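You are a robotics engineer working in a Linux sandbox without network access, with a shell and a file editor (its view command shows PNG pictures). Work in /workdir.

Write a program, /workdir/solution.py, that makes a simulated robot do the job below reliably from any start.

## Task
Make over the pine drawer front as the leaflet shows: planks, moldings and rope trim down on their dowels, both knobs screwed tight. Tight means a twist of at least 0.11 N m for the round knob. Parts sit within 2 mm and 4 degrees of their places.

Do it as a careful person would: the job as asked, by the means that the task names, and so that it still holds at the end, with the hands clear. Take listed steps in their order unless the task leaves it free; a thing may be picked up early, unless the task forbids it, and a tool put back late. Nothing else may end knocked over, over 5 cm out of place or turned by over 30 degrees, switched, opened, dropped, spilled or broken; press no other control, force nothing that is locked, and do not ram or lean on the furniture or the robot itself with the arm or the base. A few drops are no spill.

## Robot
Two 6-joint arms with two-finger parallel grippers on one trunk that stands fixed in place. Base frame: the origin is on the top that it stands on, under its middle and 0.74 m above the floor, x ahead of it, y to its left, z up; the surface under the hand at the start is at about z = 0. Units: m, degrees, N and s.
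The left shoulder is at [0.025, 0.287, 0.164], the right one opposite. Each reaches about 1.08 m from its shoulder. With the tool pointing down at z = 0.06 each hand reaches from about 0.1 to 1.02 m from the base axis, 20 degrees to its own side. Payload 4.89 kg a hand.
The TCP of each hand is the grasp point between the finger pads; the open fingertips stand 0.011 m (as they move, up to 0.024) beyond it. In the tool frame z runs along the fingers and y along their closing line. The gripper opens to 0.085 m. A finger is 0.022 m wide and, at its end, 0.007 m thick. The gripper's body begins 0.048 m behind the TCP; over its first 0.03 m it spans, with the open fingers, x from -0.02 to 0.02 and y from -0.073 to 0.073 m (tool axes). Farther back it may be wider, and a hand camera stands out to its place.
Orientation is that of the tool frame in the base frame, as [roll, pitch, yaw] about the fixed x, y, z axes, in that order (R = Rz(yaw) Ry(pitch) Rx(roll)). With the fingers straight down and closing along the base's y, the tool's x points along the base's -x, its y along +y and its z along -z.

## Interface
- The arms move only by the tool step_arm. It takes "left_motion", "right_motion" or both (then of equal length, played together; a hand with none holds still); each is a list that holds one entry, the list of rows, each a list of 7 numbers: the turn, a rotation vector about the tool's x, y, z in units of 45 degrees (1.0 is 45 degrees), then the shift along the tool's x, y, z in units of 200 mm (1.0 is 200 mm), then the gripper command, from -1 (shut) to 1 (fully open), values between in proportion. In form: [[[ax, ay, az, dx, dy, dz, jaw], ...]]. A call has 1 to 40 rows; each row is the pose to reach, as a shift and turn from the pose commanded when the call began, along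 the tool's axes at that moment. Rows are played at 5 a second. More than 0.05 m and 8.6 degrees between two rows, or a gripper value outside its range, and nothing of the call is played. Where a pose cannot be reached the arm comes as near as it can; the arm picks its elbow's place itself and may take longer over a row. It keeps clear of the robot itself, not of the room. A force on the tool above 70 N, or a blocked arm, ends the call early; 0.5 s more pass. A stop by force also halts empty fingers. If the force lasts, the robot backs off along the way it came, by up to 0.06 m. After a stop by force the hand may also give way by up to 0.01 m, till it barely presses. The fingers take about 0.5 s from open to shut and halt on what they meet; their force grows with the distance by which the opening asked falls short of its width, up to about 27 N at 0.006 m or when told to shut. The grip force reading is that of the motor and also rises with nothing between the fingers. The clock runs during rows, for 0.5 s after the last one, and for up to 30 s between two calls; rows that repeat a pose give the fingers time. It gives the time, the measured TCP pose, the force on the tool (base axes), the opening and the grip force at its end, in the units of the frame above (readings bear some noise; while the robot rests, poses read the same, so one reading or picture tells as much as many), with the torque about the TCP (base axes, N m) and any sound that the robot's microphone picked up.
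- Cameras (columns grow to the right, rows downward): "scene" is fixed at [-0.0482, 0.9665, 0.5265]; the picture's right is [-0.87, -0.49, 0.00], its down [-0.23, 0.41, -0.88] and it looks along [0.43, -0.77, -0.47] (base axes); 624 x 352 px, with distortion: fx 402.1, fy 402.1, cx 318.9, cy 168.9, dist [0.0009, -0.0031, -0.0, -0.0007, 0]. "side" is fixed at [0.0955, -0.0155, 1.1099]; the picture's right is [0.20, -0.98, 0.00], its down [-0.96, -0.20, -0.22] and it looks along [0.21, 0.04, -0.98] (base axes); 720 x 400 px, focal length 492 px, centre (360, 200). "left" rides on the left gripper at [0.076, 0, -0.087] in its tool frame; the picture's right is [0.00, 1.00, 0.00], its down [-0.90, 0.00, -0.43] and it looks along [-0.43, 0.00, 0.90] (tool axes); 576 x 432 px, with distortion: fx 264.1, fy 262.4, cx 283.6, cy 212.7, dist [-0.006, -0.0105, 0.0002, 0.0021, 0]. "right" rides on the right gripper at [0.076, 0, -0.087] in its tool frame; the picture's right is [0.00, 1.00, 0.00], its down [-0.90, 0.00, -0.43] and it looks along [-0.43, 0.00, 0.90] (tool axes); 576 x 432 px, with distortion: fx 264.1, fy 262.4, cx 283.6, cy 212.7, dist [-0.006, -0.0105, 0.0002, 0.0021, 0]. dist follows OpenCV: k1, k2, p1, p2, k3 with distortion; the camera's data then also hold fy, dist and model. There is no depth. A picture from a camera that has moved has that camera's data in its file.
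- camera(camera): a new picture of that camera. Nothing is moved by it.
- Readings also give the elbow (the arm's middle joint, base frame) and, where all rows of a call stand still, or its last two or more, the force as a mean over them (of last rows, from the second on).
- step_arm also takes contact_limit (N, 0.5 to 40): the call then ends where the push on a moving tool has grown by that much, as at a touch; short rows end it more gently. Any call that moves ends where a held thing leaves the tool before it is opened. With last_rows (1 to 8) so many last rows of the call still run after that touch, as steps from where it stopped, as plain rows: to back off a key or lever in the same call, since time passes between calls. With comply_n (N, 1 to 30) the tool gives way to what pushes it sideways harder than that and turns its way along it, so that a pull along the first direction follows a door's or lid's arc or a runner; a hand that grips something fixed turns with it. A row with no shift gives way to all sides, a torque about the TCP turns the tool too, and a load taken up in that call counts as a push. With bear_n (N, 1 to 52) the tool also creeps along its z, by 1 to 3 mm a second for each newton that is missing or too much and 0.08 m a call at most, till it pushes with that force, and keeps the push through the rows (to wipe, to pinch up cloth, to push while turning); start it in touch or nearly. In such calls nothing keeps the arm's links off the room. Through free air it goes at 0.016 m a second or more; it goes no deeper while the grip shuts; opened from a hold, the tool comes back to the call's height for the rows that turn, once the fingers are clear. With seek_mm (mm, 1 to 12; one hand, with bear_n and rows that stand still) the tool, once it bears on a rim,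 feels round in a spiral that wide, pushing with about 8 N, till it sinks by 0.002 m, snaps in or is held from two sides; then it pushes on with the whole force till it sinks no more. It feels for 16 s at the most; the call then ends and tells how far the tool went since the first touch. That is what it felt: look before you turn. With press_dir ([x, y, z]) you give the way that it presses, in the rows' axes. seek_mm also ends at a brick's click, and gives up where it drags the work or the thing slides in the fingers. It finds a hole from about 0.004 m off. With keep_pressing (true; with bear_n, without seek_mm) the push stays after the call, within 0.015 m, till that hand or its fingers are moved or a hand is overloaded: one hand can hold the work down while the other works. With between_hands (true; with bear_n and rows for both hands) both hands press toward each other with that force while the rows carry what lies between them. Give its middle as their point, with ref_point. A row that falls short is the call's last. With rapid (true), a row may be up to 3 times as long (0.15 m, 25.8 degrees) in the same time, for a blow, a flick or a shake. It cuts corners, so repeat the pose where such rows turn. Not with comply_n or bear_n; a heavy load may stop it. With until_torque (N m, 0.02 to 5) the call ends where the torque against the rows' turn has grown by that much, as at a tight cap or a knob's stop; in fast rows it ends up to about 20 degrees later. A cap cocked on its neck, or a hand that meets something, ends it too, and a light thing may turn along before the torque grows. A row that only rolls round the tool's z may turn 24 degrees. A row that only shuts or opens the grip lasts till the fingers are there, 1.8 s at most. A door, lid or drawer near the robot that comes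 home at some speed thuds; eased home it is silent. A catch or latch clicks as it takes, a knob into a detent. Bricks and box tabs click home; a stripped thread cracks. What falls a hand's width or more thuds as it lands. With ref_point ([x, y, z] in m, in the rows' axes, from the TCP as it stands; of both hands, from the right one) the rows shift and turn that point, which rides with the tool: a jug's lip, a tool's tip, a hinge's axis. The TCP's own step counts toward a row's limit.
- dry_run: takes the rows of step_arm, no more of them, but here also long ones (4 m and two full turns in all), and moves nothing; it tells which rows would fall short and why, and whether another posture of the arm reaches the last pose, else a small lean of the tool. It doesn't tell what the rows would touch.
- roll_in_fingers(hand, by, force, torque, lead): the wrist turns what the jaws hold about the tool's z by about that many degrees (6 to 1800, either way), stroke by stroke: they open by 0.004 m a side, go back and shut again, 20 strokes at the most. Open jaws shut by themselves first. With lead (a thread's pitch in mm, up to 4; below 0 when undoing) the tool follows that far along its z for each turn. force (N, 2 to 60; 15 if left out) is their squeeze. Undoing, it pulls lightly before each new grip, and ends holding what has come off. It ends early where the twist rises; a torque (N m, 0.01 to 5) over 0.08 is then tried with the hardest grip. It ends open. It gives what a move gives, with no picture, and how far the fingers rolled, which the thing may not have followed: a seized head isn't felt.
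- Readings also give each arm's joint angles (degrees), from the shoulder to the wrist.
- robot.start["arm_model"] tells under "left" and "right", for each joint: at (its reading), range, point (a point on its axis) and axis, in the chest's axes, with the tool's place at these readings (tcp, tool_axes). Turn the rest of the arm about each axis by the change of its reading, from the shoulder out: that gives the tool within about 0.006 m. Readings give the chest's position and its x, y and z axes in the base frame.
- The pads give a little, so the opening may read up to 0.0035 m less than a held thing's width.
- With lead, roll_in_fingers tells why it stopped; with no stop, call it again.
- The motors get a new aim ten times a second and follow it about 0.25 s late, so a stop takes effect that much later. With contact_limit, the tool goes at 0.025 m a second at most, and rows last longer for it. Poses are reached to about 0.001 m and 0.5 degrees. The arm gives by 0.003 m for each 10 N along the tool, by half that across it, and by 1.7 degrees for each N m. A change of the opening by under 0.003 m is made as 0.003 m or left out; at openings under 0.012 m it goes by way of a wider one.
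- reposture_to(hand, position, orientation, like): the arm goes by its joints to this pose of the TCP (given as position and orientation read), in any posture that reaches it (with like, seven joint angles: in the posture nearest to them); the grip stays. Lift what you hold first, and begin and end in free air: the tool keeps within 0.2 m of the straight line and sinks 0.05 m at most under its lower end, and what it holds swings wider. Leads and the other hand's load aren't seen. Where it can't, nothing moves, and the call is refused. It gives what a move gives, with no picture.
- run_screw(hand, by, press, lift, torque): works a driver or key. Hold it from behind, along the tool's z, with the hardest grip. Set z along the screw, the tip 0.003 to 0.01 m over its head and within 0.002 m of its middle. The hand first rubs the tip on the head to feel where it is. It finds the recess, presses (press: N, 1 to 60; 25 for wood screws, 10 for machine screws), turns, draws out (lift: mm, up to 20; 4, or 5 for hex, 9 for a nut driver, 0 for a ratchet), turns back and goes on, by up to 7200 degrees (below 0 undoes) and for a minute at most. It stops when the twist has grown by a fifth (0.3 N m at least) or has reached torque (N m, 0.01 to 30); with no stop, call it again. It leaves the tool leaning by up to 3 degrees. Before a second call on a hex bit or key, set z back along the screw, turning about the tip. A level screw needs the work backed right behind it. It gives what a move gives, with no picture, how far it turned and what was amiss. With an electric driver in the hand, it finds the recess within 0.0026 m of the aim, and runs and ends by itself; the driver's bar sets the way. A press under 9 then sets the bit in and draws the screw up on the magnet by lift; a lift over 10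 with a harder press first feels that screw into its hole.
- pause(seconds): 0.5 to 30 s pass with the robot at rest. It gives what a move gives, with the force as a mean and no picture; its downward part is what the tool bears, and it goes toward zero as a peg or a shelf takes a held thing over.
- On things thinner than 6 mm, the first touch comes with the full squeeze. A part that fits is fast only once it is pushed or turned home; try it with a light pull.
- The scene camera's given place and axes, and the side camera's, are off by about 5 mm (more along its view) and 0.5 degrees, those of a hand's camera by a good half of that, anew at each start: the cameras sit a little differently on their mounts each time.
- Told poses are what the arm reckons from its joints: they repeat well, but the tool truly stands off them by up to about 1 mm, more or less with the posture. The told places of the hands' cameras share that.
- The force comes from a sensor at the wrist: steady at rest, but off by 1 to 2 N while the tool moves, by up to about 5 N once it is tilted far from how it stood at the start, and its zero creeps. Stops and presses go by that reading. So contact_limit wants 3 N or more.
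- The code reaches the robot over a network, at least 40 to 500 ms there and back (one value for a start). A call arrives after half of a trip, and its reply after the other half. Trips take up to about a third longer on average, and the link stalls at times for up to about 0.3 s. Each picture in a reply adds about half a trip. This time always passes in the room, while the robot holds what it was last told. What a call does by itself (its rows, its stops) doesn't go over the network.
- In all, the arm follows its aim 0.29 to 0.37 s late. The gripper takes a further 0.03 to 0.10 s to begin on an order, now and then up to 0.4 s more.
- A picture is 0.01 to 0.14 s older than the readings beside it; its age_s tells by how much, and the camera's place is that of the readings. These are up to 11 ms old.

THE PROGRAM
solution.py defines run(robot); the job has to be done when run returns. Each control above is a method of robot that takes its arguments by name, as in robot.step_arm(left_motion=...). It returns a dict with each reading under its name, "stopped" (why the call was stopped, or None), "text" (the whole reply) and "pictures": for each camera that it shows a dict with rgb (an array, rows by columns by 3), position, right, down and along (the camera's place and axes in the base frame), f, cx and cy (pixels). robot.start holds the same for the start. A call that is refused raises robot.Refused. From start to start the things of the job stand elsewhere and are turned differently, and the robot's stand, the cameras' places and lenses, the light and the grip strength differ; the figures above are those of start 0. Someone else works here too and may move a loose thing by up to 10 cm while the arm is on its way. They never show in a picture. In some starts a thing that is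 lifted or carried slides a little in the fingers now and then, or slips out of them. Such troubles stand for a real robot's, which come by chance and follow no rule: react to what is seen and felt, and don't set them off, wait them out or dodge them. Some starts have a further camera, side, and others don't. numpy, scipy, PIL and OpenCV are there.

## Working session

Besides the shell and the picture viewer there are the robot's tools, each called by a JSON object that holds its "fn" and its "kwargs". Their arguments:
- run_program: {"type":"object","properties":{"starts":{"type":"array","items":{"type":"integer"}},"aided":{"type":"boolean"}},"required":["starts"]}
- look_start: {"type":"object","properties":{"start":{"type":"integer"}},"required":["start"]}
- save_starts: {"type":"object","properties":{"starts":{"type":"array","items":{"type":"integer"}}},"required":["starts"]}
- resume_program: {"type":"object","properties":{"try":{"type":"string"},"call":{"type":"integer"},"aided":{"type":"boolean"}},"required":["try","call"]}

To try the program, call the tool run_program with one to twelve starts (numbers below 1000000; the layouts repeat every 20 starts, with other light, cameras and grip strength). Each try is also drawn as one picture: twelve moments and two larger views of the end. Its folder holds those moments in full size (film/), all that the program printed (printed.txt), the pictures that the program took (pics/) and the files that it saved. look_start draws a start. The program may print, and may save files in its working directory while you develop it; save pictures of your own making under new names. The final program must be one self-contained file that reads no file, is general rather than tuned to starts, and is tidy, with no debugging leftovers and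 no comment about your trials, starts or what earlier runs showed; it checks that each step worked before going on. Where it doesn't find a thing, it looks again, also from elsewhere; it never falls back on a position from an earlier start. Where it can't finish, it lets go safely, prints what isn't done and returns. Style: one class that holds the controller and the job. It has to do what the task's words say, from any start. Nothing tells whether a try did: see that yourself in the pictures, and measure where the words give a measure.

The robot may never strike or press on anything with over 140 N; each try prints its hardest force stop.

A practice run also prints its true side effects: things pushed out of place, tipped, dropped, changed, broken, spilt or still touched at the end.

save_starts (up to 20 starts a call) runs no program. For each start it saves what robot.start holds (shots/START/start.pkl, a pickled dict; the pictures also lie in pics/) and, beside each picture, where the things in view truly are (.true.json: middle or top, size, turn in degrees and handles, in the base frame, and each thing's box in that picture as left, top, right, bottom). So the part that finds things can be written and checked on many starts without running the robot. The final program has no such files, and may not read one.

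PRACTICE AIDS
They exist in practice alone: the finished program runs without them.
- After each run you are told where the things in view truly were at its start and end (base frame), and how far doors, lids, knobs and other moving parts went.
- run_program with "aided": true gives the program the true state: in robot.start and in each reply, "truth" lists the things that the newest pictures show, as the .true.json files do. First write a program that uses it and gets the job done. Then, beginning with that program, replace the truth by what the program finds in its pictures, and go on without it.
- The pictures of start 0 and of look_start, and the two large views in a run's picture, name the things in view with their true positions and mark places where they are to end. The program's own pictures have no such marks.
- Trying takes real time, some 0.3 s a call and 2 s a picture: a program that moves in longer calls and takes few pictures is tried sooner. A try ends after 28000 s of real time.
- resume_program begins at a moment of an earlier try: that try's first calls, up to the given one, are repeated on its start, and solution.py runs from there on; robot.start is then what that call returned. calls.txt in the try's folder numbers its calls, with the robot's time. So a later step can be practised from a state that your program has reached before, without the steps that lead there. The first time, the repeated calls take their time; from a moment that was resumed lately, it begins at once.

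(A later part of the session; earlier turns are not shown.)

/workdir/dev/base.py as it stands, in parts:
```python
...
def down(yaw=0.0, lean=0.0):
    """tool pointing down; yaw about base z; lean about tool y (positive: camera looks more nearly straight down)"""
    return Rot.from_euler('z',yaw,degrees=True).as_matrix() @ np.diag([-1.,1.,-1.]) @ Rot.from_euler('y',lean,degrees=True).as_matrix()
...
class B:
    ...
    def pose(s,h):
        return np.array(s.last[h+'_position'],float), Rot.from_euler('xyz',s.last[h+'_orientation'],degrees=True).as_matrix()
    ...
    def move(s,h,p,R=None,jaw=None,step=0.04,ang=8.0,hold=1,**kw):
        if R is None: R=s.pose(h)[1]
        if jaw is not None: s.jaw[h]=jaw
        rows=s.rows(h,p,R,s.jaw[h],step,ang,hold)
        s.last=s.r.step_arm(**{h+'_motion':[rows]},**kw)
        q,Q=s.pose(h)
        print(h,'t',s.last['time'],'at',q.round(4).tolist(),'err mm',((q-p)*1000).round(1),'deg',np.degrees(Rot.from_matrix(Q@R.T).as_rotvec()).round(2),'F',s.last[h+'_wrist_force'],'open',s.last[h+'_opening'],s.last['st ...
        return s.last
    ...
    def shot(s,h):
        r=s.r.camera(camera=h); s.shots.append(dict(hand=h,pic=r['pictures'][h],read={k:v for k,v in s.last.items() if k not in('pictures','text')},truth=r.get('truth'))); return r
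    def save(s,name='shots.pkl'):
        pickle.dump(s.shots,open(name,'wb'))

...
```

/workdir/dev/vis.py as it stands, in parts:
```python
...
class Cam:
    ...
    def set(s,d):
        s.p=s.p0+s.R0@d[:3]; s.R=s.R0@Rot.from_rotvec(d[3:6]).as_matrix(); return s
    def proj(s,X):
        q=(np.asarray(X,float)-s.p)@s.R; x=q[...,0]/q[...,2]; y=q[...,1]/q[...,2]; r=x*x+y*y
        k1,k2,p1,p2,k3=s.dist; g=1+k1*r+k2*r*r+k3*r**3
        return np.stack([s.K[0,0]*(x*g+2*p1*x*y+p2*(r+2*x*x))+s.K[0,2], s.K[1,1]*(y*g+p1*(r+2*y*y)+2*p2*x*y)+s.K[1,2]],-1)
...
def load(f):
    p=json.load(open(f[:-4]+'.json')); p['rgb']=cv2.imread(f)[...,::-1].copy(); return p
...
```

View /workdir/pics/m1.png

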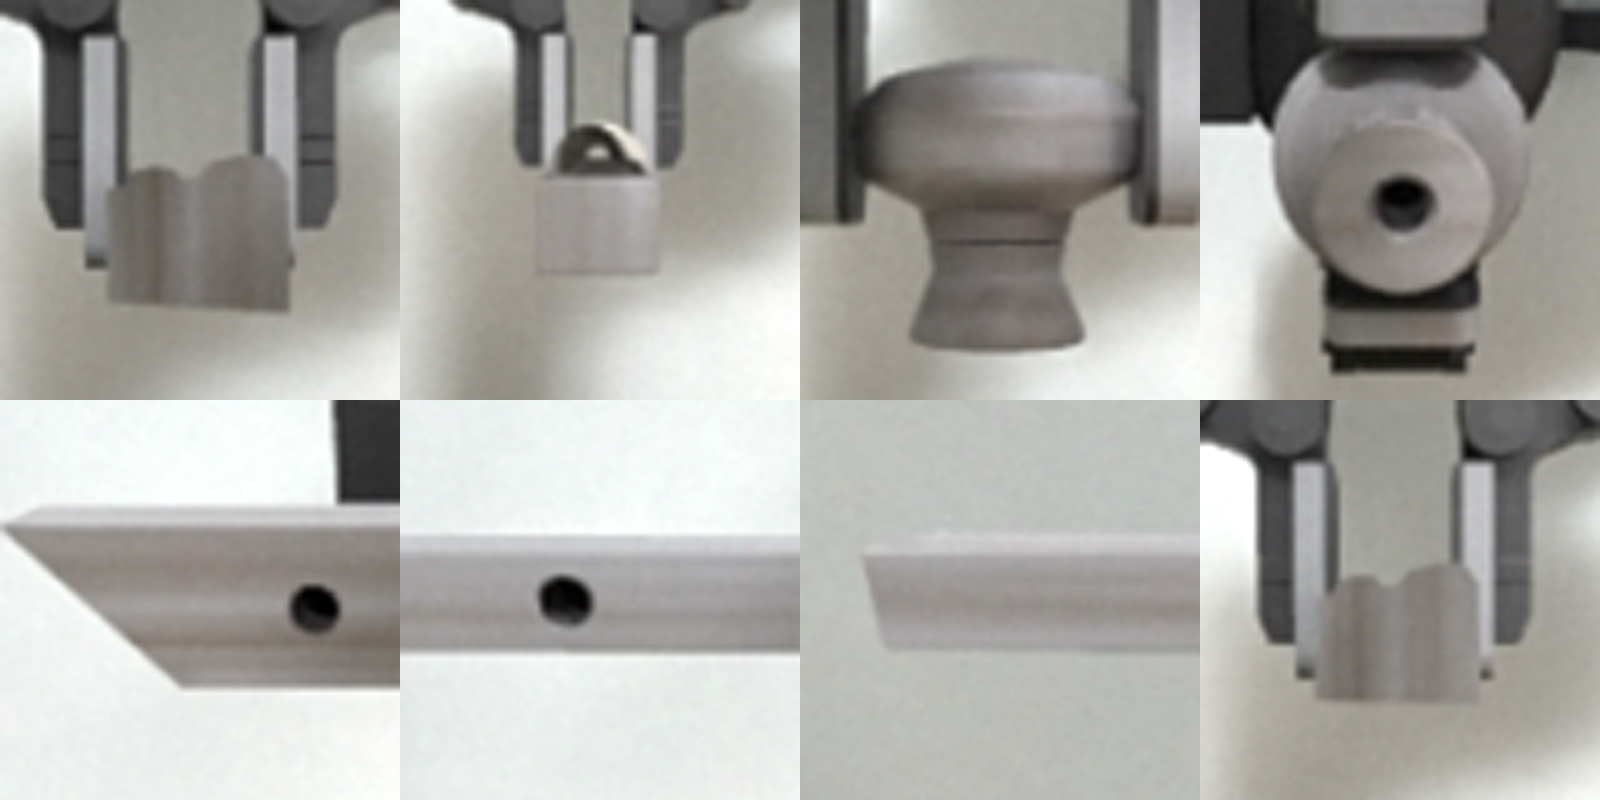

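```bash
cd /workdir; cat >> dev/vis.py <<'E'

TH=np.linspace(0,2*np.pi,24,endpoint=False); CIRC=np.c_[np.cos(TH),np.sin(TH),0*TH]
def find_pin(cam,foot,rings,search=3.0,sig=0.6,ret=False):
    """rings: (radius,height) foot, shoulder, top. returns pixel shift, score"""
    P=[cam.proj(foot+CIRC*r+[0,0,z]) for r,z in rings]
    A=np.vstack(P); lo=np.floor(A.min(0))-3; hi=np.ceil(A.max(0))+3
    H,W=cam.rgb.shape[:2]
    if lo[0]<0 or lo[1]<0 or hi[0]>W-1 or hi[1]>H-1: return None
    w,h=(hi-lo+1).astype(int); S=6
    lab=np.zeros((h*S,w*S),np.uint8)
    for k,q in enumerate((np.vstack(P[:2]),np.vstack(P[1:]),P[2])):
        hull=cv2.convexHull(np.round((((q-lo)+0.5)*S-0.5)*16).astype(np.int32))
        cv2.fillConvexPoly(lab,hull,k+1,cv2.LINE_8,4)
    yy,xx=np.mgrid[:h*S,:w*S].astype(np.float32); xx=xx/(w*S)-.5; yy=yy/(h*S)-.5
    B=[]
    for k in range(4):
        m=(lab==k).astype(np.float32)
        for g in ((1,xx,yy) if k<3 else (1,)):
            B.append(cv2.resize(cv2.GaussianBlur(m*g,(0,0),sig*S),(w,h),interpolation=cv2.INTER_AREA).ravel())
    near=cv2.resize(cv2.dilate((lab>0).astype(np.uint8),cv2.getStructuringElement(cv2.MORPH_ELLIPSE,(5*S+1,5*S+1))),(w,h),interpolation=cv2.INTER_NEAREST).ravel()>0
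    B=np.array(B).T[near]; U,sv,_=np.linalg.svd(B,full_matrices=False); Q=U[:,sv>1e-3*sv[0]]
    gy,gx=np.mgrid[:h,:w]; gx=(gx.ravel()+lo[0])[near]; gy=(gy.ravel()+lo[1])[near]
    Q0,_=np.linalg.qr(np.c_[np.ones(len(gx)),gx-gx.mean(),gy-gy.mean()])
    img=cam.rgb.astype(np.float32)
    best=np.zeros(2)
    for rng,st in((search,1.0),(1.0,0.25),(0.25,0.05)):
        g=np.arange(-rng,rng+1e-6,st); sh=np.stack(np.meshgrid(g,g),-1).reshape(-1,2)+best
        I=cv2.remap(img,(gx[None]+sh[:,:1]).astype(np.float32),(gy[None]+sh[:,1:]).astype(np.float32),cv2.INTER_CUBIC,borderMode=cv2.BORDER_REPLICATE).astype(float)
        I=I.transpose(0,2,1)
        tot=(I**2).sum((1,2)); res=tot-((I@Q)**2).sum((1,2)); var=tot-((I@Q0)**2).sum((1,2))
        sc=1-res/var; k=np.argmax(sc); best=sh[k]
    return best,sc[k]
E
cat > dev/t4.py <<'E'
from vis import *
from scipy.optimize import least_squares
import sys
S=pickle.load(open('runs/003_start6/shots.pkl','rb'))
MOUNT=np.c_[[0,1,0],[-0.9026,0,-0.4305],[-0.4305,0,0.9026]]
def pic(s,mode):
    p=dict(s['pic'])
    if mode:
        h=s['hand'];st=s['read']
        t=np.array(st[h+'_position']);R=Rot.from_euler('xyz',st[h+'_orientation'],degrees=True).as_matrix()
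        p['position']=t+R@[0.0765,0,-0.087]
        if mode==2:
            C=R@MOUNT; p['right'],p['down'],p['along']=C.T
    return p
D=np.array([(u*a,v) for u,v in((115,43),(115,-27),(100,71.5),(100,-55.5),(159,43),(159,-27),(60,-75.5),(88,8)) for a in(-1,1)])/1000
def rings(i,H=0.008): return [(0.003,0),(0.003,H-0.0025),(0.0018,H)] if i<14 else [(0.003,0),(0.003,0.0192),(0.0023,0.02)]
X0=np.c_[0.292+D[:,1],0.070-D[:,0],np.full(16,0.027)]
top=np.array([[0,0,rings(i)[2][1]] for i in range(16)])
for h,idx in(('left',range(0,13)),('right',range(17,30))):
    X=X0.copy(); d=np.zeros(6)
    for it,search in enumerate((8,4,2)):
        obs=[]
        for j in idx:
            c=Cam(S[j]['pic'],d)
            for i in range(16):
                r=find_pin(c,X[i],rings(i),search)
                if r is None: continue
                uv=c.proj(X[i]+top[i])+r[0]
                if r[1]>0.75 and c.rgb[int(min(uv[1],431)),int(min(uv[0],575))].max()>40: obs.append((j,i,uv,r[1]))
        for mode in((0,) if it<2 else (1,2,0)):
            cams={j:Cam(pic(S[j],mode)) for j in idx}
            def f(x):
                for c in cams.values(): c.set(x[:6])
                if it==0: Y=X0+x[6:9]
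                else: Y=x[6:].reshape(-1,3)
                return np.r_[np.concatenate([cams[j].proj(Y[i]+top[i])-uv for j,i,uv,_ in obs]),(Y-X0).ravel()*20]
            r=least_squares(f,np.r_[d,np.zeros(3) if it==0 else X.ravel()],loss='cauchy',f_scale=1.5 if it==0 else 0.6)
            e=np.linalg.norm(r.fun[:-48].reshape(-1,2),axis=1)
            print(h,it,mode,len(obs),'med',np.median(e).round(3),np.percentile(e,90).round(3),r.x[:3]*1000,np.degrees(r.x[3:6]))
        d=r.x[:6]; X=X0+r.x[6:9] if it==0 else r.x[6:].reshape(-1,3)
    print(np.c_[(0.070-X[:,1]),X[:,0]-0.292,X[:,2]+top[:,2]].round(5).T*1000)
    for j in idx:
        m=[k for k,o in enumerate(obs) if o[0]==j]; E=r.fun[:-48].reshape(-1,2)[m]
        print(j,len(m),np.median(E,0).round(2),np.median(np.abs(E-np.median(E,0)),0).round(2),np.round(np.median([obs[k][3] for k in m]),2))
    pickle.dump((d,X,obs),open(f'dev/ba_{h}.pkl','wb'))
E
cd /workdir; time python3 dev/t4.py
```

```text
left 0 0 111 med 1.651 5.228 [ 1.4807  0.2334 -3.4373] [ 0.1457 -0.0477 -0.5354]
left 1 0 111 med 0.372 2.196 [ 1.4113 -0.608  -2.7478] [-0.034  -0.0914 -0.0085]
left 2 1 112 med 0.314 1.701 [ 1.6789 -0.4461 -2.3509] [ 0.0281 -0.154  -0.0411]
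left 2 2 112 med 0.366 1.57 [ 1.4867 -0.7925 -2.3529] [-0.0793 -0.1104 -0.0174]
left 2 0 112 med 0.366 2.052 [ 1.4598 -0.4618 -2.803 ] [ 0.0194 -0.1039 -0.0212]
[[-115.99  113.98 -116.64  113.13 -100.73   99.19 -101.9    97.92 -159.97  157.98 -160.52  157.32  -62.02   57.85  -86.52   83.25]
 [  45.36   43.34  -25.35  -27.38   73.72   72.31  -54.06  -56.13   45.25   42.71  -24.72  -27.46  -74.    -74.98    9.83    8.39]
 [  34.64   34.7    35.1    34.39   35.15   34.48   35.2    34.3    35.19   34.79   35.36   34.63   34.54   34.62   46.85   46.73]]
0 14 [0.06 0.14] [0.16 0.15] 0.88
1 9 [ 0.25 -0.22] [0.14 0.09] 0.89
2 8 [0.18 0.21] [0.2 0.3] 0.84
3 8 [ 0.2 -0.1] [0.05 0.1 ] 0.89
4 8 [0.13 0.11] [0.17 0.15] 0.88
5 8 [-0.26 -0.13] [0.24 0.28] 0.95
6 8 [-0.22  0.77] [0.14 0.53] 0.86
7 8 [-0.36 -0.51] [0.26 0.19] 0.87
8 9 [ 0.12 -0.07] [0.16 0.16] 0.81
9 8 [-0.28 -0.05] [0.14 0.22] 0.87
10 8 [0.03 0.04] [0.24 0.12] 0.88
11 8 [0.09 0.16] [0.09 0.1 ] 0.89
12 8 [-0.25 -0.18] [0.1  0.05] 0.86
right 0 0 108 med 1.154 4.568 [ 1.5171  2.72   -0.8416] [ 0.5137  0.0847 -0.6502]
right 1 0 109 med 0.337 1.158 [ 1.9238  1.2925 -1.253 ] [ 0.0061 -0.0378 -0.2823]
right 2 1 109 med 0.341 0.853 [ 1.7371  1.1788 -0.6295] [ 0.0016  0.0272 -0.2567]
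right 2 2 109 med 0.305 0.74 [ 1.6973  1.4587 -0.6072] [ 0.0907  0.0281 -0.2327]
right 2 0 109 med 0.389 0.724 [ 1.7796  1.4517 -1.0137] [ 0.0603 -0.0064 -0.2711]
[[-116.23  114.04 -116.77  113.63 -100.63   99.39 -101.75   98.37 -159.94  158.08 -160.45  157.58  -61.86   58.19  -86.24   83.67]
 [  44.99   43.07  -25.89  -27.46   73.43   71.98  -54.72  -56.     44.98   42.37  -25.34  -27.48  -74.46  -75.33    9.15    8.12]
 [  34.81   35.47   34.7    34.97   35.33   35.55   34.9    35.42   34.97   35.52   34.75   35.46   35.08   35.12   48.28   47.74]]
17 13 [0.08 0.4 ] [0.16 0.17] 0.86
18 9 [-0.24 -0.02] [0.18 0.12] 0.87
19 8 [ 0.39 -0.11] [0.14 0.05] 0.89
20 8 [-0.17 -0.26] [0.07 0.13] 0.91
21 8 [-0.06  0.19] [0.34 0.4 ] 0.86
22 6 [0.19 0.2 ] [0.17 0.1 ] 0.92
23 8 [-0.19 -0.17] [0.13 0.2 ] 0.9
24 8 [ 0.21 -0.06] [0.16 0.17] 0.92
25 8 [-0.09  0.15] [0.19 0.22] 0.91
26 8 [-0.04  0.12] [0.1  0.09] 0.83
27 7 [-0.02  0.16] [0.22 0.09] 0.85
28 12 [-0.1  -0.32] [0.14 0.18] 0.85
29 6 [ 0.33 -0.12] [0.28 0.27] 0.81
real	0m10.431s
user	0m16.135s
sys	0m0.342s
```

```bash
cd /workdir; cat > dev/ex3.py <<'E'
def run(robot):
    b=B(robot)
    T=robot.start['truth']
    pc=np.array([t for t in T if t['name']=='pine drawer front'][0]['centre'])
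    b.move('right',[0.35,-0.35,0.3],down(0))
    b.move('left',[0.35,0.15,0.3],down(0))
    b.move('left',[pc[0],pc[1]-0.06,0.09],down(-90),hold=3)
    h='left'
    cp,cR=b.pose(h); log=[]
    def rel(d,rv,hold=1,n=1):
        nonlocal cp,cR
        rows=[[float(x) for x in list(np.array(rv)*k/n/45)+list(np.array(d)*k/n/200)+[1]] for k in range(1,n+1)]
        rows+=[rows[-1]]*hold
        b.last=robot.step_arm(left_motion=[rows])
        cp=cp+cR@np.array(d)/1000; cR=cR@Rot.from_rotvec(np.radians(rv)).as_matrix()
        p,R=b.pose(h); r=b.shot(h)['pictures'][h]
        C=np.c_[r['right'],r['down'],r['along']]; M=np.c_[[0,1,0],[-0.9026,0,-0.4305],[-0.4305,0,0.9026]]
        Rc=C@M.T; pcam=r['position']-Rc@[0.0765,0,-0.087]
        f=lambda Q:np.degrees(Rot.from_matrix(Q@cR.T).as_rotvec()).round(2).tolist()
        print(d,rv,hold,'read-cmd',((p-cp)*1000).round(1).tolist(),f(R),'cam-cmd',((pcam-cp)*1000).round(1).tolist(),f(Rc),b.last['left_joint angles'],b.last['time'])
        b.shots[-1]['cmd']=(cp.copy(),cR.copy())
    Z=[0,0,0]
    rel(Z,Z);rel(Z,Z)
    for k in range(4): rel([0.3,0,0],Z)
    for k in range(4): rel([-0.3,0,0],Z)
    for k in range(4): rel([0,0.3,0],Z)
    for k in range(4): rel([0,-0.3,0],Z)
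    for k in range(4): rel(Z,[0,0,0.1])
    for k in range(4): rel(Z,[0,0,-0.1])
    for d in([20,0,0],[-20,0,0],[0,20,0],[0,-20,0]):
        rel(d,Z,0); rel(Z,Z,2); rel([-x for x in d],Z,3)
    for s in(1,-1):
        rel(Z,[0,0,24*s],1,3); rel(Z,[0,0,-24*s],3,3)
    for k in range(4): rel([0,0,3],Z,0)
    for k in range(4): rel([0,0,-3],Z,0)
    b.save()
E
cat dev/base.py dev/ex3.py > solution.py
```

```text
(no output)
```

{"fn": "run_program", "kwargs": {"starts": [1], "aided": true}}

```text
start 1: the program ran to its end; ended at 81 s after 103 calls; force stops 0; side effects: none; picture: runs/004_start1/film.png
truly, at the start (base frame, m): pine drawer front middle [0.297, 0.081, 0.028], turned -93.0 degrees; long molding middle [0.427, 0.074, 0.018], turned -93.0 degrees; long molding middle [0.481, 0.071, 0.018], turned 87.0 degrees; short molding middle [0.28, -0.138, 0.018], turned 177.0 degrees; short molding middle [0.277, -0.194, 0.018], turned -3.0 degrees; drilled plank middle [0.365, 0.373, 0.015], turned -3.0 degrees; dark plank middle [0.361, 0.306, 0.015], turned -3.0 degrees; dark plank middle [0.368, 0.44, 0.015], turned -3.0 degrees; rope trim middle [0.344, -0.267, 0.017], turned -3.0 degrees; round knob middle [0.415, -0.146, 0.026], turned -93.0 degrees; round knob middle [0.412, -0.208, 0.026], turned -93.0 degrees; drawer front leaflet middle [0.673, 0.071, 0.133], turned -90.0 degrees; drawer front work board middle [0.361, 0.077, 0.005], turned -93.0 degrees
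truly, at the end (base frame, m): pine drawer front middle [0.297, 0.081, 0.028], turned -93.0 degrees; long molding middle [0.427, 0.074, 0.018], turned -93.0 degrees; long molding middle [0.481, 0.071, 0.018], turned 87.0 degrees; short molding middle [0.28, -0.138, 0.018], turned 177.0 degrees; short molding middle [0.277, -0.194, 0.018], turned -3.0 degrees; drilled plank middle [0.365, 0.373, 0.015], turned -3.0 degrees; dark plank middle [0.361, 0.306, 0.015], turned -3.0 degrees; dark plank middle [0.368, 0.44, 0.015], turned -3.0 degrees; rope trim middle [0.344, -0.267, 0.017], turned -3.0 degrees; round knob middle [0.415, -0.146, 0.026], turned -93.0 degrees; round knob middle [0.412, -0.208, 0.026], turned -93.0 degrees; drawer front work board middle [0.361, 0.077, 0.005], turned -93.0 degrees; drawer front leaflet middle [0.673, 0.071, 0.133], turned -90.0 degrees
0.1, 0.02, -0.11] [42.5, 6.3, 0.0, 124.2, 130.4, 89.8, -47.5] 58.2
[0, -20, 0] [0, 0, 0] 0 read-cmd [0.3, -0.1, -0.5] [0.0, 0.0, 0.0] cam-cmd [-0.3, 0.8, -1.1] [0.13, 0.01, -0.11] [44.2, 4.9, 0.0, 125.8, 130.7, 89.9, -45.7] 59.5
[0, 0, 0] [0, 0, 0] 2 read-cmd [0.4, -0.2, -0.5] [-0.0, 0.1, -0.0] cam-cmd [-0.2, 0.8, -1.1] [0.13, 0.04, -0.11] [44.2, 4.9, 0.0, 125.8, 130.7, 89.8, -45.8] 61.0
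[0, 20, 0] [0, 0, 0] 3 read-cmd [0.1, -0.1, -0.5] [-0.0, 0.1, -0.0] cam-cmd [-0.6, 0.2, -0.9] [0.11, 0.02, -0.1] [42.4, 6.2, 0.0, 124.3, 130.5, 89.8, -47.5] 62.9
[0, 0, 0] [0, 0, 24] 1 read-cmd [0.0, -0.2, -0.6] [0.09, 0.12, -0.0] cam-cmd [-0.3, 0.5, -0.8] [0.19, 0.06, -0.09] [42.4, 6.3, 0.0, 124.2, 130.4, 89.9, -71.5] 64.7
[0, 0, 0] [0, 0, -24] 3 read-cmd [0.1, -0.2, -0.6] [0.0, -0.0, -0.2] cam-cmd [-0.5, 0.4, -0.8] [0.09, 0.01, -0.27] [42.4, 6.2, 0.0, 124.3, 130.5, 89.8, -47.7] 66.9
[0, 0, 0] [0, 0, -24] 1 read-cmd [0.1, -0.2, -0.7] [-0.03, -0.05, -0.3] cam-cmd [-0.3, 0.6, -0.8] [0.06, -0.04, -0.42] [42.4, 6.2, 0.0, 124.3, 130.6, 89.8, -23.8] 68.7
[0, 0, 0] [0, 0, 24] 3 read-cmd [0.1, -0.2, -0.7] [0.0, -0.0, 0.0] cam-cmd [-0.7, 0.4, -0.8] [0.08, 0.02, -0.04] [42.4, 6.3, 0.0, 124.3, 130.5, 89.8, -47.4] 70.9
[0, 0, 3] [0, 0, 0] 0 read-cmd [0.4, -0.4, 0.5] [0.0, -0.0, 0.0] cam-cmd [-0.3, 0.4, 0.0] [0.08, 0.02, -0.02] [42.4, 6.5, 0.0, 124.4, 130.9, 89.8, -47.4] 72.1
[0, 0, 3] [0, 0, 0] 0 read-cmd [0.0, -0.4, -0.1] [-0.0, 0.1, -0.0] cam-cmd [-0.3, 0.6, -0.4] [0.09, 0.03, -0.04] [42.4, 6.9, 0.0, 124.7, 131.5, 89.8, -47.4] 73.3
[0, 0, 3] [0, 0, 0] 0 read-cmd [0.3, -0.4, -0.3] [0.0, -0.0, 0.0] cam-cmd [-0.3, 0.5, -0.4] [0.07, 0.0, -0.02] [42.4, 7.2, 0.0, 124.9, 132.0, 89.8, -47.4] 74.5
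[0, 0, 3] [0, 0, 0] 0 read-cmd [0.2, -0.3, -0.2] [0.0, -0.0, 0.0] cam-cmd [-0.5, 0.3, -0.5] [0.08, 0.02, -0.03] [42.4, 7.5, 0.0, 125.1, 132.6, 89.8, -47.4] 75.7
[0, 0, -3] [0, 0, 0] 0 read-cmd [0.0, -0.2, -0.0] [0.0, -0.0, 0.0] cam-cmd [-0.4, 0.5, -0.5] [0.06, 0.02, -0.03] [42.4, 7.2, 0.0, 124.9, 132.1, 89.8, -47.4] 76.9
[0, 0, -3] [0, 0, 0] 0 read-cmd [0.2, -0.2, -0.3] [0.0, -0.0, 0.0] cam-cmd [-0.5, 0.6, -0.5] [0.09, 0.01, -0.03] [42.4, 6.9, 0.0, 124.7, 131.5, 89.8, -47.4] 78.1
[0, 0, -3] [0, 0, 0] 0 read-cmd [0.3, -0.4, -0.2] [0.0, -0.0, 0.0] cam-cmd [-0.4, 0.6, -0.4] [0.07, 0.0, -0.03] [42.4, 6.5, 0.0, 124.5, 131.0, 89.8, -47.4] 79.3
[0, 0, -3] [0, 0, 0] 0 read-cmd [0.2, -0.4, -0.3] [0.0, -0.0, 0.0] cam-cmd [-0.2, 0.5, -0.4] [0.06, 0.02, -0.04] [42.4, 6.2, 0.0, 124.3, 130.5, 89.8, -47.4] 80.5
```

```bash
cd /workdir; cat > dev/t5.py <<'E'
from vis import *
from scipy.optimize import least_squares
S=pickle.load(open('runs/004_start1/shots.pkl','rb'))
D=np.array([(u*a,v) for u,v in((115,43.3),(115,-27.3),(100,72),(100,-56),(159,43),(159,-27),(60,-75.6),(85,8)) for a in(-1,1)])/1000
def rings(i,H=0.008): return [(0.003,0),(0.003,H-0.0025),(0.0018,H)] if i<14 else [(0.003,0),(0.003,0.0192),(0.0023,0.02)]
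top=np.array([[0,0,rings(i)[2][1]] for i in range(16)])
def W(x):
    a=x[2];return np.c_[D@np.array([[np.cos(a),np.sin(a)],[-np.sin(a),np.cos(a)]])+x[:2],np.full(16,0.027)]
x=np.array([0.297,0.081,np.radians(-93)]); d=np.zeros(6)
L=[l for l in open('runs/004_start1/printed.txt') if 'read-cmd' in l]
for n,s in enumerate(S):
    c=Cam(s['pic'],d)
    for search in((8,3) if n==0 else (3,)):
        X=W(x); obs=[]
        for i in range(16):
            r=find_pin(c,X[i],rings(i),search)
            if r and r[1]>0.8: obs.append((i,c.proj(X[i]+top[i])+r[0]))
        def f(y): Y=W(y); c.set(np.r_[y[3:6],0,0,0] if n==0 and 0 else d); return np.concatenate([c.proj(Y[i]+top[i]+[0,0,y[3]])-uv for i,uv in obs])
        r=least_squares(f,np.r_[x,0],loss='cauchy',f_scale=0.6)
        if n==0: x=r.x[:3]
    print(L[n].split('] [4')[0].replace('read-cmd','R').replace('cam-cmd','C'),'| pine',len(obs),((r.x[:2]-x[:2])*1000).round(2),np.degrees(r.x[2]-x[2]).round(2))
E
python3 dev/t5.py
```

```text
[0, 0, 0] [0, 0, 0] 1 R [-0.1, 0.1, 0.0] [-0.0, 0.1, -0.0] C [-0.6, 0.9, -0.3] [0.13, 0.02, -0.11 | pine 5 [0. 0.] 0.0
[0, 0, 0] [0, 0, 0] 1 R [-0.1, 0.1, 0.0] [-0.0, 0.1, -0.0] C [-0.6, 0.9, -0.3] [0.13, 0.02, -0.11 | pine 5 [0.06 0.  ] -0.01
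[0.3, 0, 0] [0, 0, 0] 1 R [-0.1, -0.3, 0.0] [-0.0, 0.1, -0.0] C [-0.6, 0.6, -0.3] [0.13, 0.01, -0.11 | pine 5 [ 0.06 -0.07] -0.02
[0.3, 0, 0] [0, 0, 0] 1 R [-0.1, -0.5, 0.0] [-0.0, 0.1, -0.0] C [-0.6, 0.3, -0.3] [0.13, 0.01, -0.11 | pine 5 [ 0.05 -0.02] -0.01
[0.3, 0, 0] [0, 0, 0] 1 R [-0.1, -0.8, 0.0] [-0.0, 0.1, -0.0] C [-0.6, 0.0, -0.3] [0.13, 0.02, -0.11 | pine 5 [ 0.04 -0.04] -0.01
[0.3, 0, 0] [0, 0, 0] 1 R [-0.1, -1.1, 0.0] [-0.0, 0.1, -0.0] C [-0.6, -0.3, -0.3] [0.13, 0.02, -0.11 | pine 5 [0.07 0.  ] -0.02
[-0.3, 0, 0] [0, 0, 0] 1 R [-0.1, -0.8, 0.0] [-0.0, 0.1, -0.0] C [-0.6, 0.0, -0.3] [0.13, 0.02, -0.11 | pine 5 [ 0.07 -0.05] -0.02
[-0.3, 0, 0] [0, 0, 0] 1 R [-0.1, -0.5, 0.0] [-0.0, 0.1, -0.0] C [-0.6, 0.3, -0.3] [0.13, 0.02, -0.11 | pine 5 [ 0.04 -0.05] -0.02
[-0.3, 0, 0] [0, 0, 0] 1 R [-0.1, -0.2, 0.0] [-0.0, 0.1, -0.0] C [-0.6, 0.6, -0.3] [0.13, 0.01, -0.11 | pine 5 [ 0.02 -0.04] -0.0
[-0.3, 0, 0] [0, 0, 0] 1 R [-0.1, 0.1, 0.0] [-0.0, 0.1, -0.0] C [-0.6, 0.9, -0.3] [0.13, 0.02, -0.11 | pine 5 [ 0.02 -0.02] -0.01
[0, 0.3, 0] [0, 0, 0] 1 R [0.1, -0.5, 0.0] [-0.0, 0.1, -0.0] C [-0.7, 0.4, -0.5] [0.12, 0.04, -0.11 | pine 5 [ 0.22 -0.03] -0.11
[0, 0.3, 0] [0, 0, 0] 1 R [-0.2, -0.5, 0.0] [-0.0, 0.1, -0.0] C [-1.0, 0.4, -0.5] [0.12, 0.04, -0.11 | pine 5 [0.13 0.01] -0.06
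[0, 0.3, 0] [0, 0, 0] 1 R [-0.5, -0.5, 0.0] [-0.0, 0.1, -0.0] C [-1.3, 0.4, -0.5] [0.12, 0.05, -0.11 | pine 5 [0.13 0.16] -0.07
[0, 0.3, 0] [0, 0, 0] 1 R [0.0, -0.3, -0.1] [-0.0, 0.1, -0.0] C [-0.4, 0.5, -0.5] [0.12, 0.03, -0.1 | pine 4 [ 0.42 -0.1 ] -0.17
[0, -0.3, 0] [0, 0, 0] 1 R [0.3, -0.4, -0.1] [-0.0, 0.1, -0.0] C [-0.2, 0.5, -0.5] [0.12, 0.03, -0.1 | pine 6 [ 0.29 -0.26] -0.2
[0, -0.3, 0] [0, 0, 0] 1 R [-0.4, -0.5, -0.3] [-0.0, 0.1, -0.0] C [-0.8, 0.1, -0.5] [0.12, 0.02, -0.12 | pine 5 [ 0.3  -0.08] -0.04
[0, -0.3, 0] [0, 0, 0] 1 R [-0.1, -0.5, -0.3] [-0.0, 0.1, -0.0] C [-0.5, 0.1, -0.5] [0.12, 0.03, -0.12 | pine 5 [ 0.33 -0.09] -0.07
[0, -0.3, 0] [0, 0, 0] 1 R [0.2, -0.5, -0.3] [-0.0, 0.1, -0.0] C [-0.2, 0.1, -0.5] [0.12, 0.03, -0.12 | pine 5 [ 0.31 -0.04] -0.06
[0, 0, 0] [0, 0, 0.1] 1 R [0.2, -0.5, -0.3] [0.0, 0.1, 0.1] C [-0.2, 0.1, -0.5] [0.12, 0.03, -0.02 | pine 5 [ 0.32 -0.09] -0.07
[0, 0, 0] [0, 0, 0.1] 1 R [0.2, -0.5, -0.3] [0.0, 0.1, 0.2] C [-0.2, 0.1, -0.5] [0.12, 0.03, 0.08 | pine 5 [ 0.32 -0.1 ] -0.07
[0, 0, 0] [0, 0, 0.1] 1 R [0.2, -0.5, -0.3] [0.0, 0.1, -0.2] C [-0.4, 0.2, -0.8] [0.13, 0.04, -0.32 | pine 6 [ 0.21 -0.23] -0.15
[0, 0, 0] [0, 0, 0.1] 1 R [0.2, -0.5, -0.3] [0.0, 0.1, -0.1] C [-0.4, 0.2, -0.8] [0.13, 0.04, -0.22 | pine 6 [ 0.23 -0.21] -0.16
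[0, 0, 0] [0, 0, -0.1] 1 R [0.2, -0.5, -0.3] [0.0, 0.1, -0.2] C [-0.4, 0.1, -0.8] [0.13, 0.04, -0.32 | pine 6 [ 0.19 -0.3 ] -0.14
[0, 0, 0] [0, 0, -0.1] 1 R [0.2, -0.5, -0.3] [0.0, 0.1, -0.3] C [-0.4, 0.1, -0.8] [0.13, 0.04, -0.42 | pine 6 [ 0.18 -0.29] -0.14
[0, 0, 0] [0, 0, -0.1] 1 R [0.2, -0.5, -0.3] [0.0, 0.1, -0.4] C [-0.4, 0.2, -0.8] [0.13, 0.04, -0.52 | pine 5 [ 0.25 -0.22] -0.19
[0, 0, 0] [0, 0, -0.1] 1 R [0.2, -0.5, -0.4] [-0.0, 0.1, -0.0] C [-0.3, 0.2, -0.6] [0.11, 0.03, -0.12 | pine 5 [ 0.29 -0.03] -0.09
[20, 0, 0] [0, 0, 0] 0 R [-0.2, -0.5, -0.6] [-0.1, 0.1, -0.0] C [-0.9, 0.1, -0.5] [0.07, 0.02, -0.11 | pine 5 [0.65 0.04] -0.28
[0, 0, 0] [0, 0, 0] 2 R [-0.2, -0.5, -0.5] [-0.0, 0.1, -0.0] C [-0.9, 0.0, -0.6] [0.11, 0.03, -0.11 | pine 5 [ 0.73 -0.08] -0.33
[-20, 0, 0] [0, 0, 0] 3 R [-0.3, -0.5, -0.2] [-0.0, 0.1, -0.0] C [-1.0, 0.2, -0.4] [0.11, 0.03, -0.11 | pine 6 [-0.23 -0.12] -0.08
[-20, 0, 0] [0, 0, 0] 0 R [-0.3, -0.3, -0.1] [0.1, 0.1, -0.0] C [-0.9, 0.2, -0.6] [0.18, 0.03, -0.11 | pine 4 [ 0.2  -0.27] -0.22
[0, 0, 0] [0, 0, 0] 2 R [-0.3, -0.2, -0.1] [-0.0, 0.1, -0.0] C [-0.9, 0.2, -0.7] [0.12, 0.02, -0.11 | pine 4 [ 0.12 -0.32] -0.21
[20, 0, 0] [0, 0, 0] 3 R [-0.2, -0.3, -0.5] [0.0, 0.0, 0.0] C [-1.0, 0.4, -0.5] [0.11, 0.03, -0.11 | pine 4 [-0.12 -0.04] -0.08
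[0, 20, 0] [0, 0, 0] 0 R [-0.4, -0.0, -0.4] [-0.0, 0.1, -0.0] C [-0.7, 0.9, -0.7] [0.11, 0.06, -0.09 | pine 4 [ 0.29 -0.06] -0.16
[0, 0, 0] [0, 0, 0] 2 R [-0.4, -0.0, -0.4] [-0.0, 0.1, -0.0] C [-0.9, 0.9, -0.7] [0.11, 0.02, -0.09 | pine 6 [-2.14  2.81] 1.12
[0, -20, 0] [0, 0, 0] 3 R [0.2, -0.7, -0.5] [-0.0, 0.1, -0.0] C [-0.6, 0.1, -0.7] [0.1, 0.02, -0.11 | pine 5 [ 0.17 -0.13] -0.06
[0, -20, 0] [0, 0, 0] 0 R [0.3, -0.1, -0.5] [0.0, 0.0, 0.0] C [-0.3, 0.8, -1.1] [0.13, 0.01, -0.11 | pine 5 [ 0.56 -0.22] -0.33
[0, 0, 0] [0, 0, 0] 2 R [0.4, -0.2, -0.5] [-0.0, 0.1, -0.0] C [-0.2, 0.8, -1.1] [0.13, 0.04, -0.11 | pine 5 [ 0.52 -0.18] -0.32
[0, 20, 0] [0, 0, 0] 3 R [0.1, -0.1, -0.5] [-0.0, 0.1, -0.0] C [-0.6, 0.2, -0.9] [0.11, 0.02, -0.1 | pine 4 [-0.   -0.44] -0.08
[0, 0, 0] [0, 0, 24] 1 R [0.0, -0.2, -0.6] [0.09, 0.12, -0.0] C [-0.3, 0.5, -0.8] [0.19, 0.06, -0.09 | pine 5 [ 1.03 -0.38] -0.29
[0, 0, 0] [0, 0, -24] 3 R [0.1, -0.2, -0.6] [0.0, -0.0, -0.2] C [-0.5, 0.4, -0.8] [0.09, 0.01, -0.27 | pine 5 [-0.09 -0.32] 0.02
[0, 0, 0] [0, 0, -24] 1 R [0.1, -0.2, -0.7] [-0.03, -0.05, -0.3] C [-0.3, 0.6, -0.8] [0.06, -0.04, -0.42 | pine 6 [ 0.2  -0.11] -0.33
[0, 0, 0] [0, 0, 24] 3 R [0.1, -0.2, -0.7] [0.0, -0.0, 0.0] C [-0.7, 0.4, -0.8] [0.08, 0.02, -0.04 | pine 5 [-0.32 -0.06] -0.02
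[0, 0, 3] [0, 0, 0] 0 R [0.4, -0.4, 0.5] [0.0, -0.0, 0.0] C [-0.3, 0.4, 0.0] [0.08, 0.02, -0.02 | pine 5 [-0.07 -0.22] 0.08
[0, 0, 3] [0, 0, 0] 0 R [0.0, -0.4, -0.1] [-0.0, 0.1, -0.0] C [-0.3, 0.6, -0.4] [0.09, 0.03, -0.04 | pine 5 [ 0.04 -0.29] -0.04
[0, 0, 3] [0, 0, 0] 0 R [0.3, -0.4, -0.3] [0.0, -0.0, 0.0] C [-0.3, 0.5, -0.4] [0.07, 0.0, -0.02 | pine 4 [-0.24 -0.03] 0.14
[0, 0, 3] [0, 0, 0] 0 R [0.2, -0.3, -0.2] [0.0, -0.0, 0.0] C [-0.5, 0.3, -0.5] [0.08, 0.02, -0.03 | pine 2 [-5.73 -1.01] 1.93
[0, 0, -3] [0, 0, 0] 0 R [0.0, -0.2, -0.0] [0.0, -0.0, 0.0] C [-0.4, 0.5, -0.5] [0.06, 0.02, -0.03 | pine 4 [-0.2  -0.18] 0.09
[0, 0, -3] [0, 0, 0] 0 R [0.2, -0.2, -0.3] [0.0, -0.0, 0.0] C [-0.5, 0.6, -0.5] [0.09, 0.01, -0.03 | pine 5 [-0.06 -0.16] -0.03
[0, 0, -3] [0, 0, 0] 0 R [0.3, -0.4, -0.2] [0.0, -0.0, 0.0] C [-0.4, 0.6, -0.4] [0.07, 0.0, -0.03 | pine 5 [-0.01  0.1 ] 0.03
[0, 0, -3] [0, 0, 0] 0 R [0.2, -0.4, -0.3] [0.0, -0.0, 0.0] C [-0.2, 0.5, -0.4] [0.06, 0.02, -0.04 | pine 5 [0.41 0.15] -0.06
```

```bash
cd /workdir; cat > dev/t6.py <<'E'
from vis import *
S=pickle.load(open('runs/003_start6/shots.pkl','rb'))
M=np.c_[[0,1,0],[-0.9026,0,-0.4305],[-0.4305,0,0.9026]]
for i,s in enumerate(S[:30]):
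    h=s['hand'];st=s['read']
    p=np.array(st[h+'_position']);R=Rot.from_euler('xyz',st[h+'_orientation'],degrees=True).as_matrix()
    c=s['pic']; C=np.c_[c['right'],c['down'],c['along']]
    Rc=C@M.T; pc=c['position']-Rc@[0.0765,0,-0.087]
    print(i,h,((pc-p)*1000).round(1),np.degrees(Rot.from_matrix(Rc@R.T).as_rotvec()).round(2),st[h+'_joint angles'])
E
python3 dev/t6.py
```

```text
0 left [ 0.7  1.2 -0.1] [ 0.06 -0.07 -0.03] [27.3, 7.3, 0.0, 106.9, 91.4, 78.8, 24.9]
1 left [ 0.7  1.1 -0.3] [0.03 0.01 0.01] [38.1, 21.3, 0.0, 102.8, 103.6, 74.3, 35.6]
2 left [ 0.5  0.9 -0.3] [ 0.01  0.01 -0.03] [47.9, 12.4, 0.0, 115.9, 128.2, 90.1, 47.9]
3 left [ 0.7  1.5 -0.1] [ 0.08  0.   -0.09] [47.9, 12.0, 0.0, 116.3, 128.2, 90.0, 137.8]
4 left [ 0.7  1.2 -0.3] [ 0.05 -0.07 -0.01] [48.3, 12.5, 0.0, 115.9, 128.4, 89.8, -41.9]
5 left [ 0.4  1.2 -0.1] [ 0.11 -0.05  0.02] [42.4, 6.5, 0.0, 136.2, 164.3, 81.6, -175.3]
6 left [ 0.8  1.7 -0.3] [ 0.09 -0.06 -0.01] [56.6, 27.3, 0.0, 93.4, 98.9, 103.8, -30.5]
7 left [ 0.8  1.5 -0.1] [ 0.04 -0.02 -0.06] [15.4, 2.4, 0.0, 125.7, 103.5, 83.5, 14.0]
8 left [1.  1.2 0.1] [ 0.03 -0.04 -0.07] [21.7, -14.1, 0.0, 141.7, 127.6, 89.5, 21.7]
9 left [ 0.5  1.6 -0. ] [ 0.07 -0.07  0.02] [22.1, -14.4, 0.0, 142.0, 127.5, 90.3, 111.9]
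10 left [ 0.8  0.9 -0.1] [ 0.02 -0.01  0.01] [22.7, -13.9, 0.0, 141.7, 127.6, 89.9, -67.3]
11 left [ 0.8  1.2 -0.1] [ 0.07 -0.07 -0.08] [-7.8, -29.2, 0.0, 154.0, 121.5, 64.5, 81.6]
12 left [ 0.6  1.1 -0.2] [ 0.03 -0.03 -0.02] [-4.8, -33.6, 0.0, 158.7, 132.7, 65.6, 107.6]
13 left [ 0.8  1.1 -0.1] [0.02 0.01 0.02] [38.0, 5.3, 0.0, 133.4, 138.7, 90.1, 38.3]
14 left [0.9 1.  0.1] [0.06 0.02 0.01] [37.6, 5.1, 0.0, 133.6, 138.9, 89.7, 37.4]
15 left [0.8 1.1 0.1] [ 0.12 -0.09 -0.01] [37.8, 5.5, 0.0, 133.4, 138.9, 90.1, 37.7]
16 left [ 0.8  1.  -0.1] [ 0.06 -0.02 -0.01] [37.9, 7.2, 0.0, 134.1, 141.3, 90.0, 38.1]
17 right [ 0.   0.7 -0.1] [ 0.05  0.03 -0.  ] [39.4, 20.8, 0.0, 90.3, 90.8, 74.2, 36.7]
18 right [ 0.3  1.  -0.2] [ 0.02 -0.06 -0.04] [31.1, 14.0, 0.0, 112.5, 104.4, 76.9, 28.2]
19 right [0.6 0.6 0.1] [ 0.01 -0.03 -0.06] [40.8, 3.5, 0.0, 126.3, 129.7, 90.1, 40.8]
20 right [0.1 1.  0.2] [-0.01 -0.01 -0.01] [41.5, 3.7, 0.0, 126.5, 130.3, 90.1, -48.2]
21 right [ 0.2  0.5 -0.1] [ 0.12 -0.07 -0.01] [40.9, 3.1, 0.0, 126.9, 129.9, 90.1, 130.6]
22 right [0.5 0.6 0. ] [ 0.1  -0.01  0.01] [52.0, 18.4, 0.0, 106.8, 104.8, 105.3, -35.2]
23 right [0.5 0.9 0.1] [ 0.07 -0.05 -0.  ] [41.0, 0.6, 0.0, 145.6, 171.5, 92.3, -175.3]
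24 right [ 0.4  0.9 -0. ] [ 0.05 -0.04 -0.03] [41.3, 0.8, 0.0, 145.4, 171.5, 92.2, -175.5]
25 right [ 0.3  0.9 -0. ] [ 0.06 -0.04 -0.03] [41.5, 0.9, 0.0, 145.3, 171.5, 92.3, -175.3]
26 right [0.3 0.6 0.1] [ 0.09 -0.08  0.03] [57.0, 27.7, 0.0, 93.7, 121.3, 90.0, -33.0]
27 right [ 0.5  0.9 -0.1] [ 0.12 -0.09 -0.03] [56.7, 27.0, 0.0, 94.9, 122.1, 90.0, 146.5]
28 right [ 0.4  1.  -0.2] [ 0.02 -0.05 -0.03] [57.9, 40.8, 0.0, 69.2, 88.1, 90.3, 30.5]
29 right [ 0.1  0.6 -0.1] [ 0.07 -0.    0.03] [48.5, 20.1, 0.0, 118.2, 158.2, 73.2, 141.3]
```

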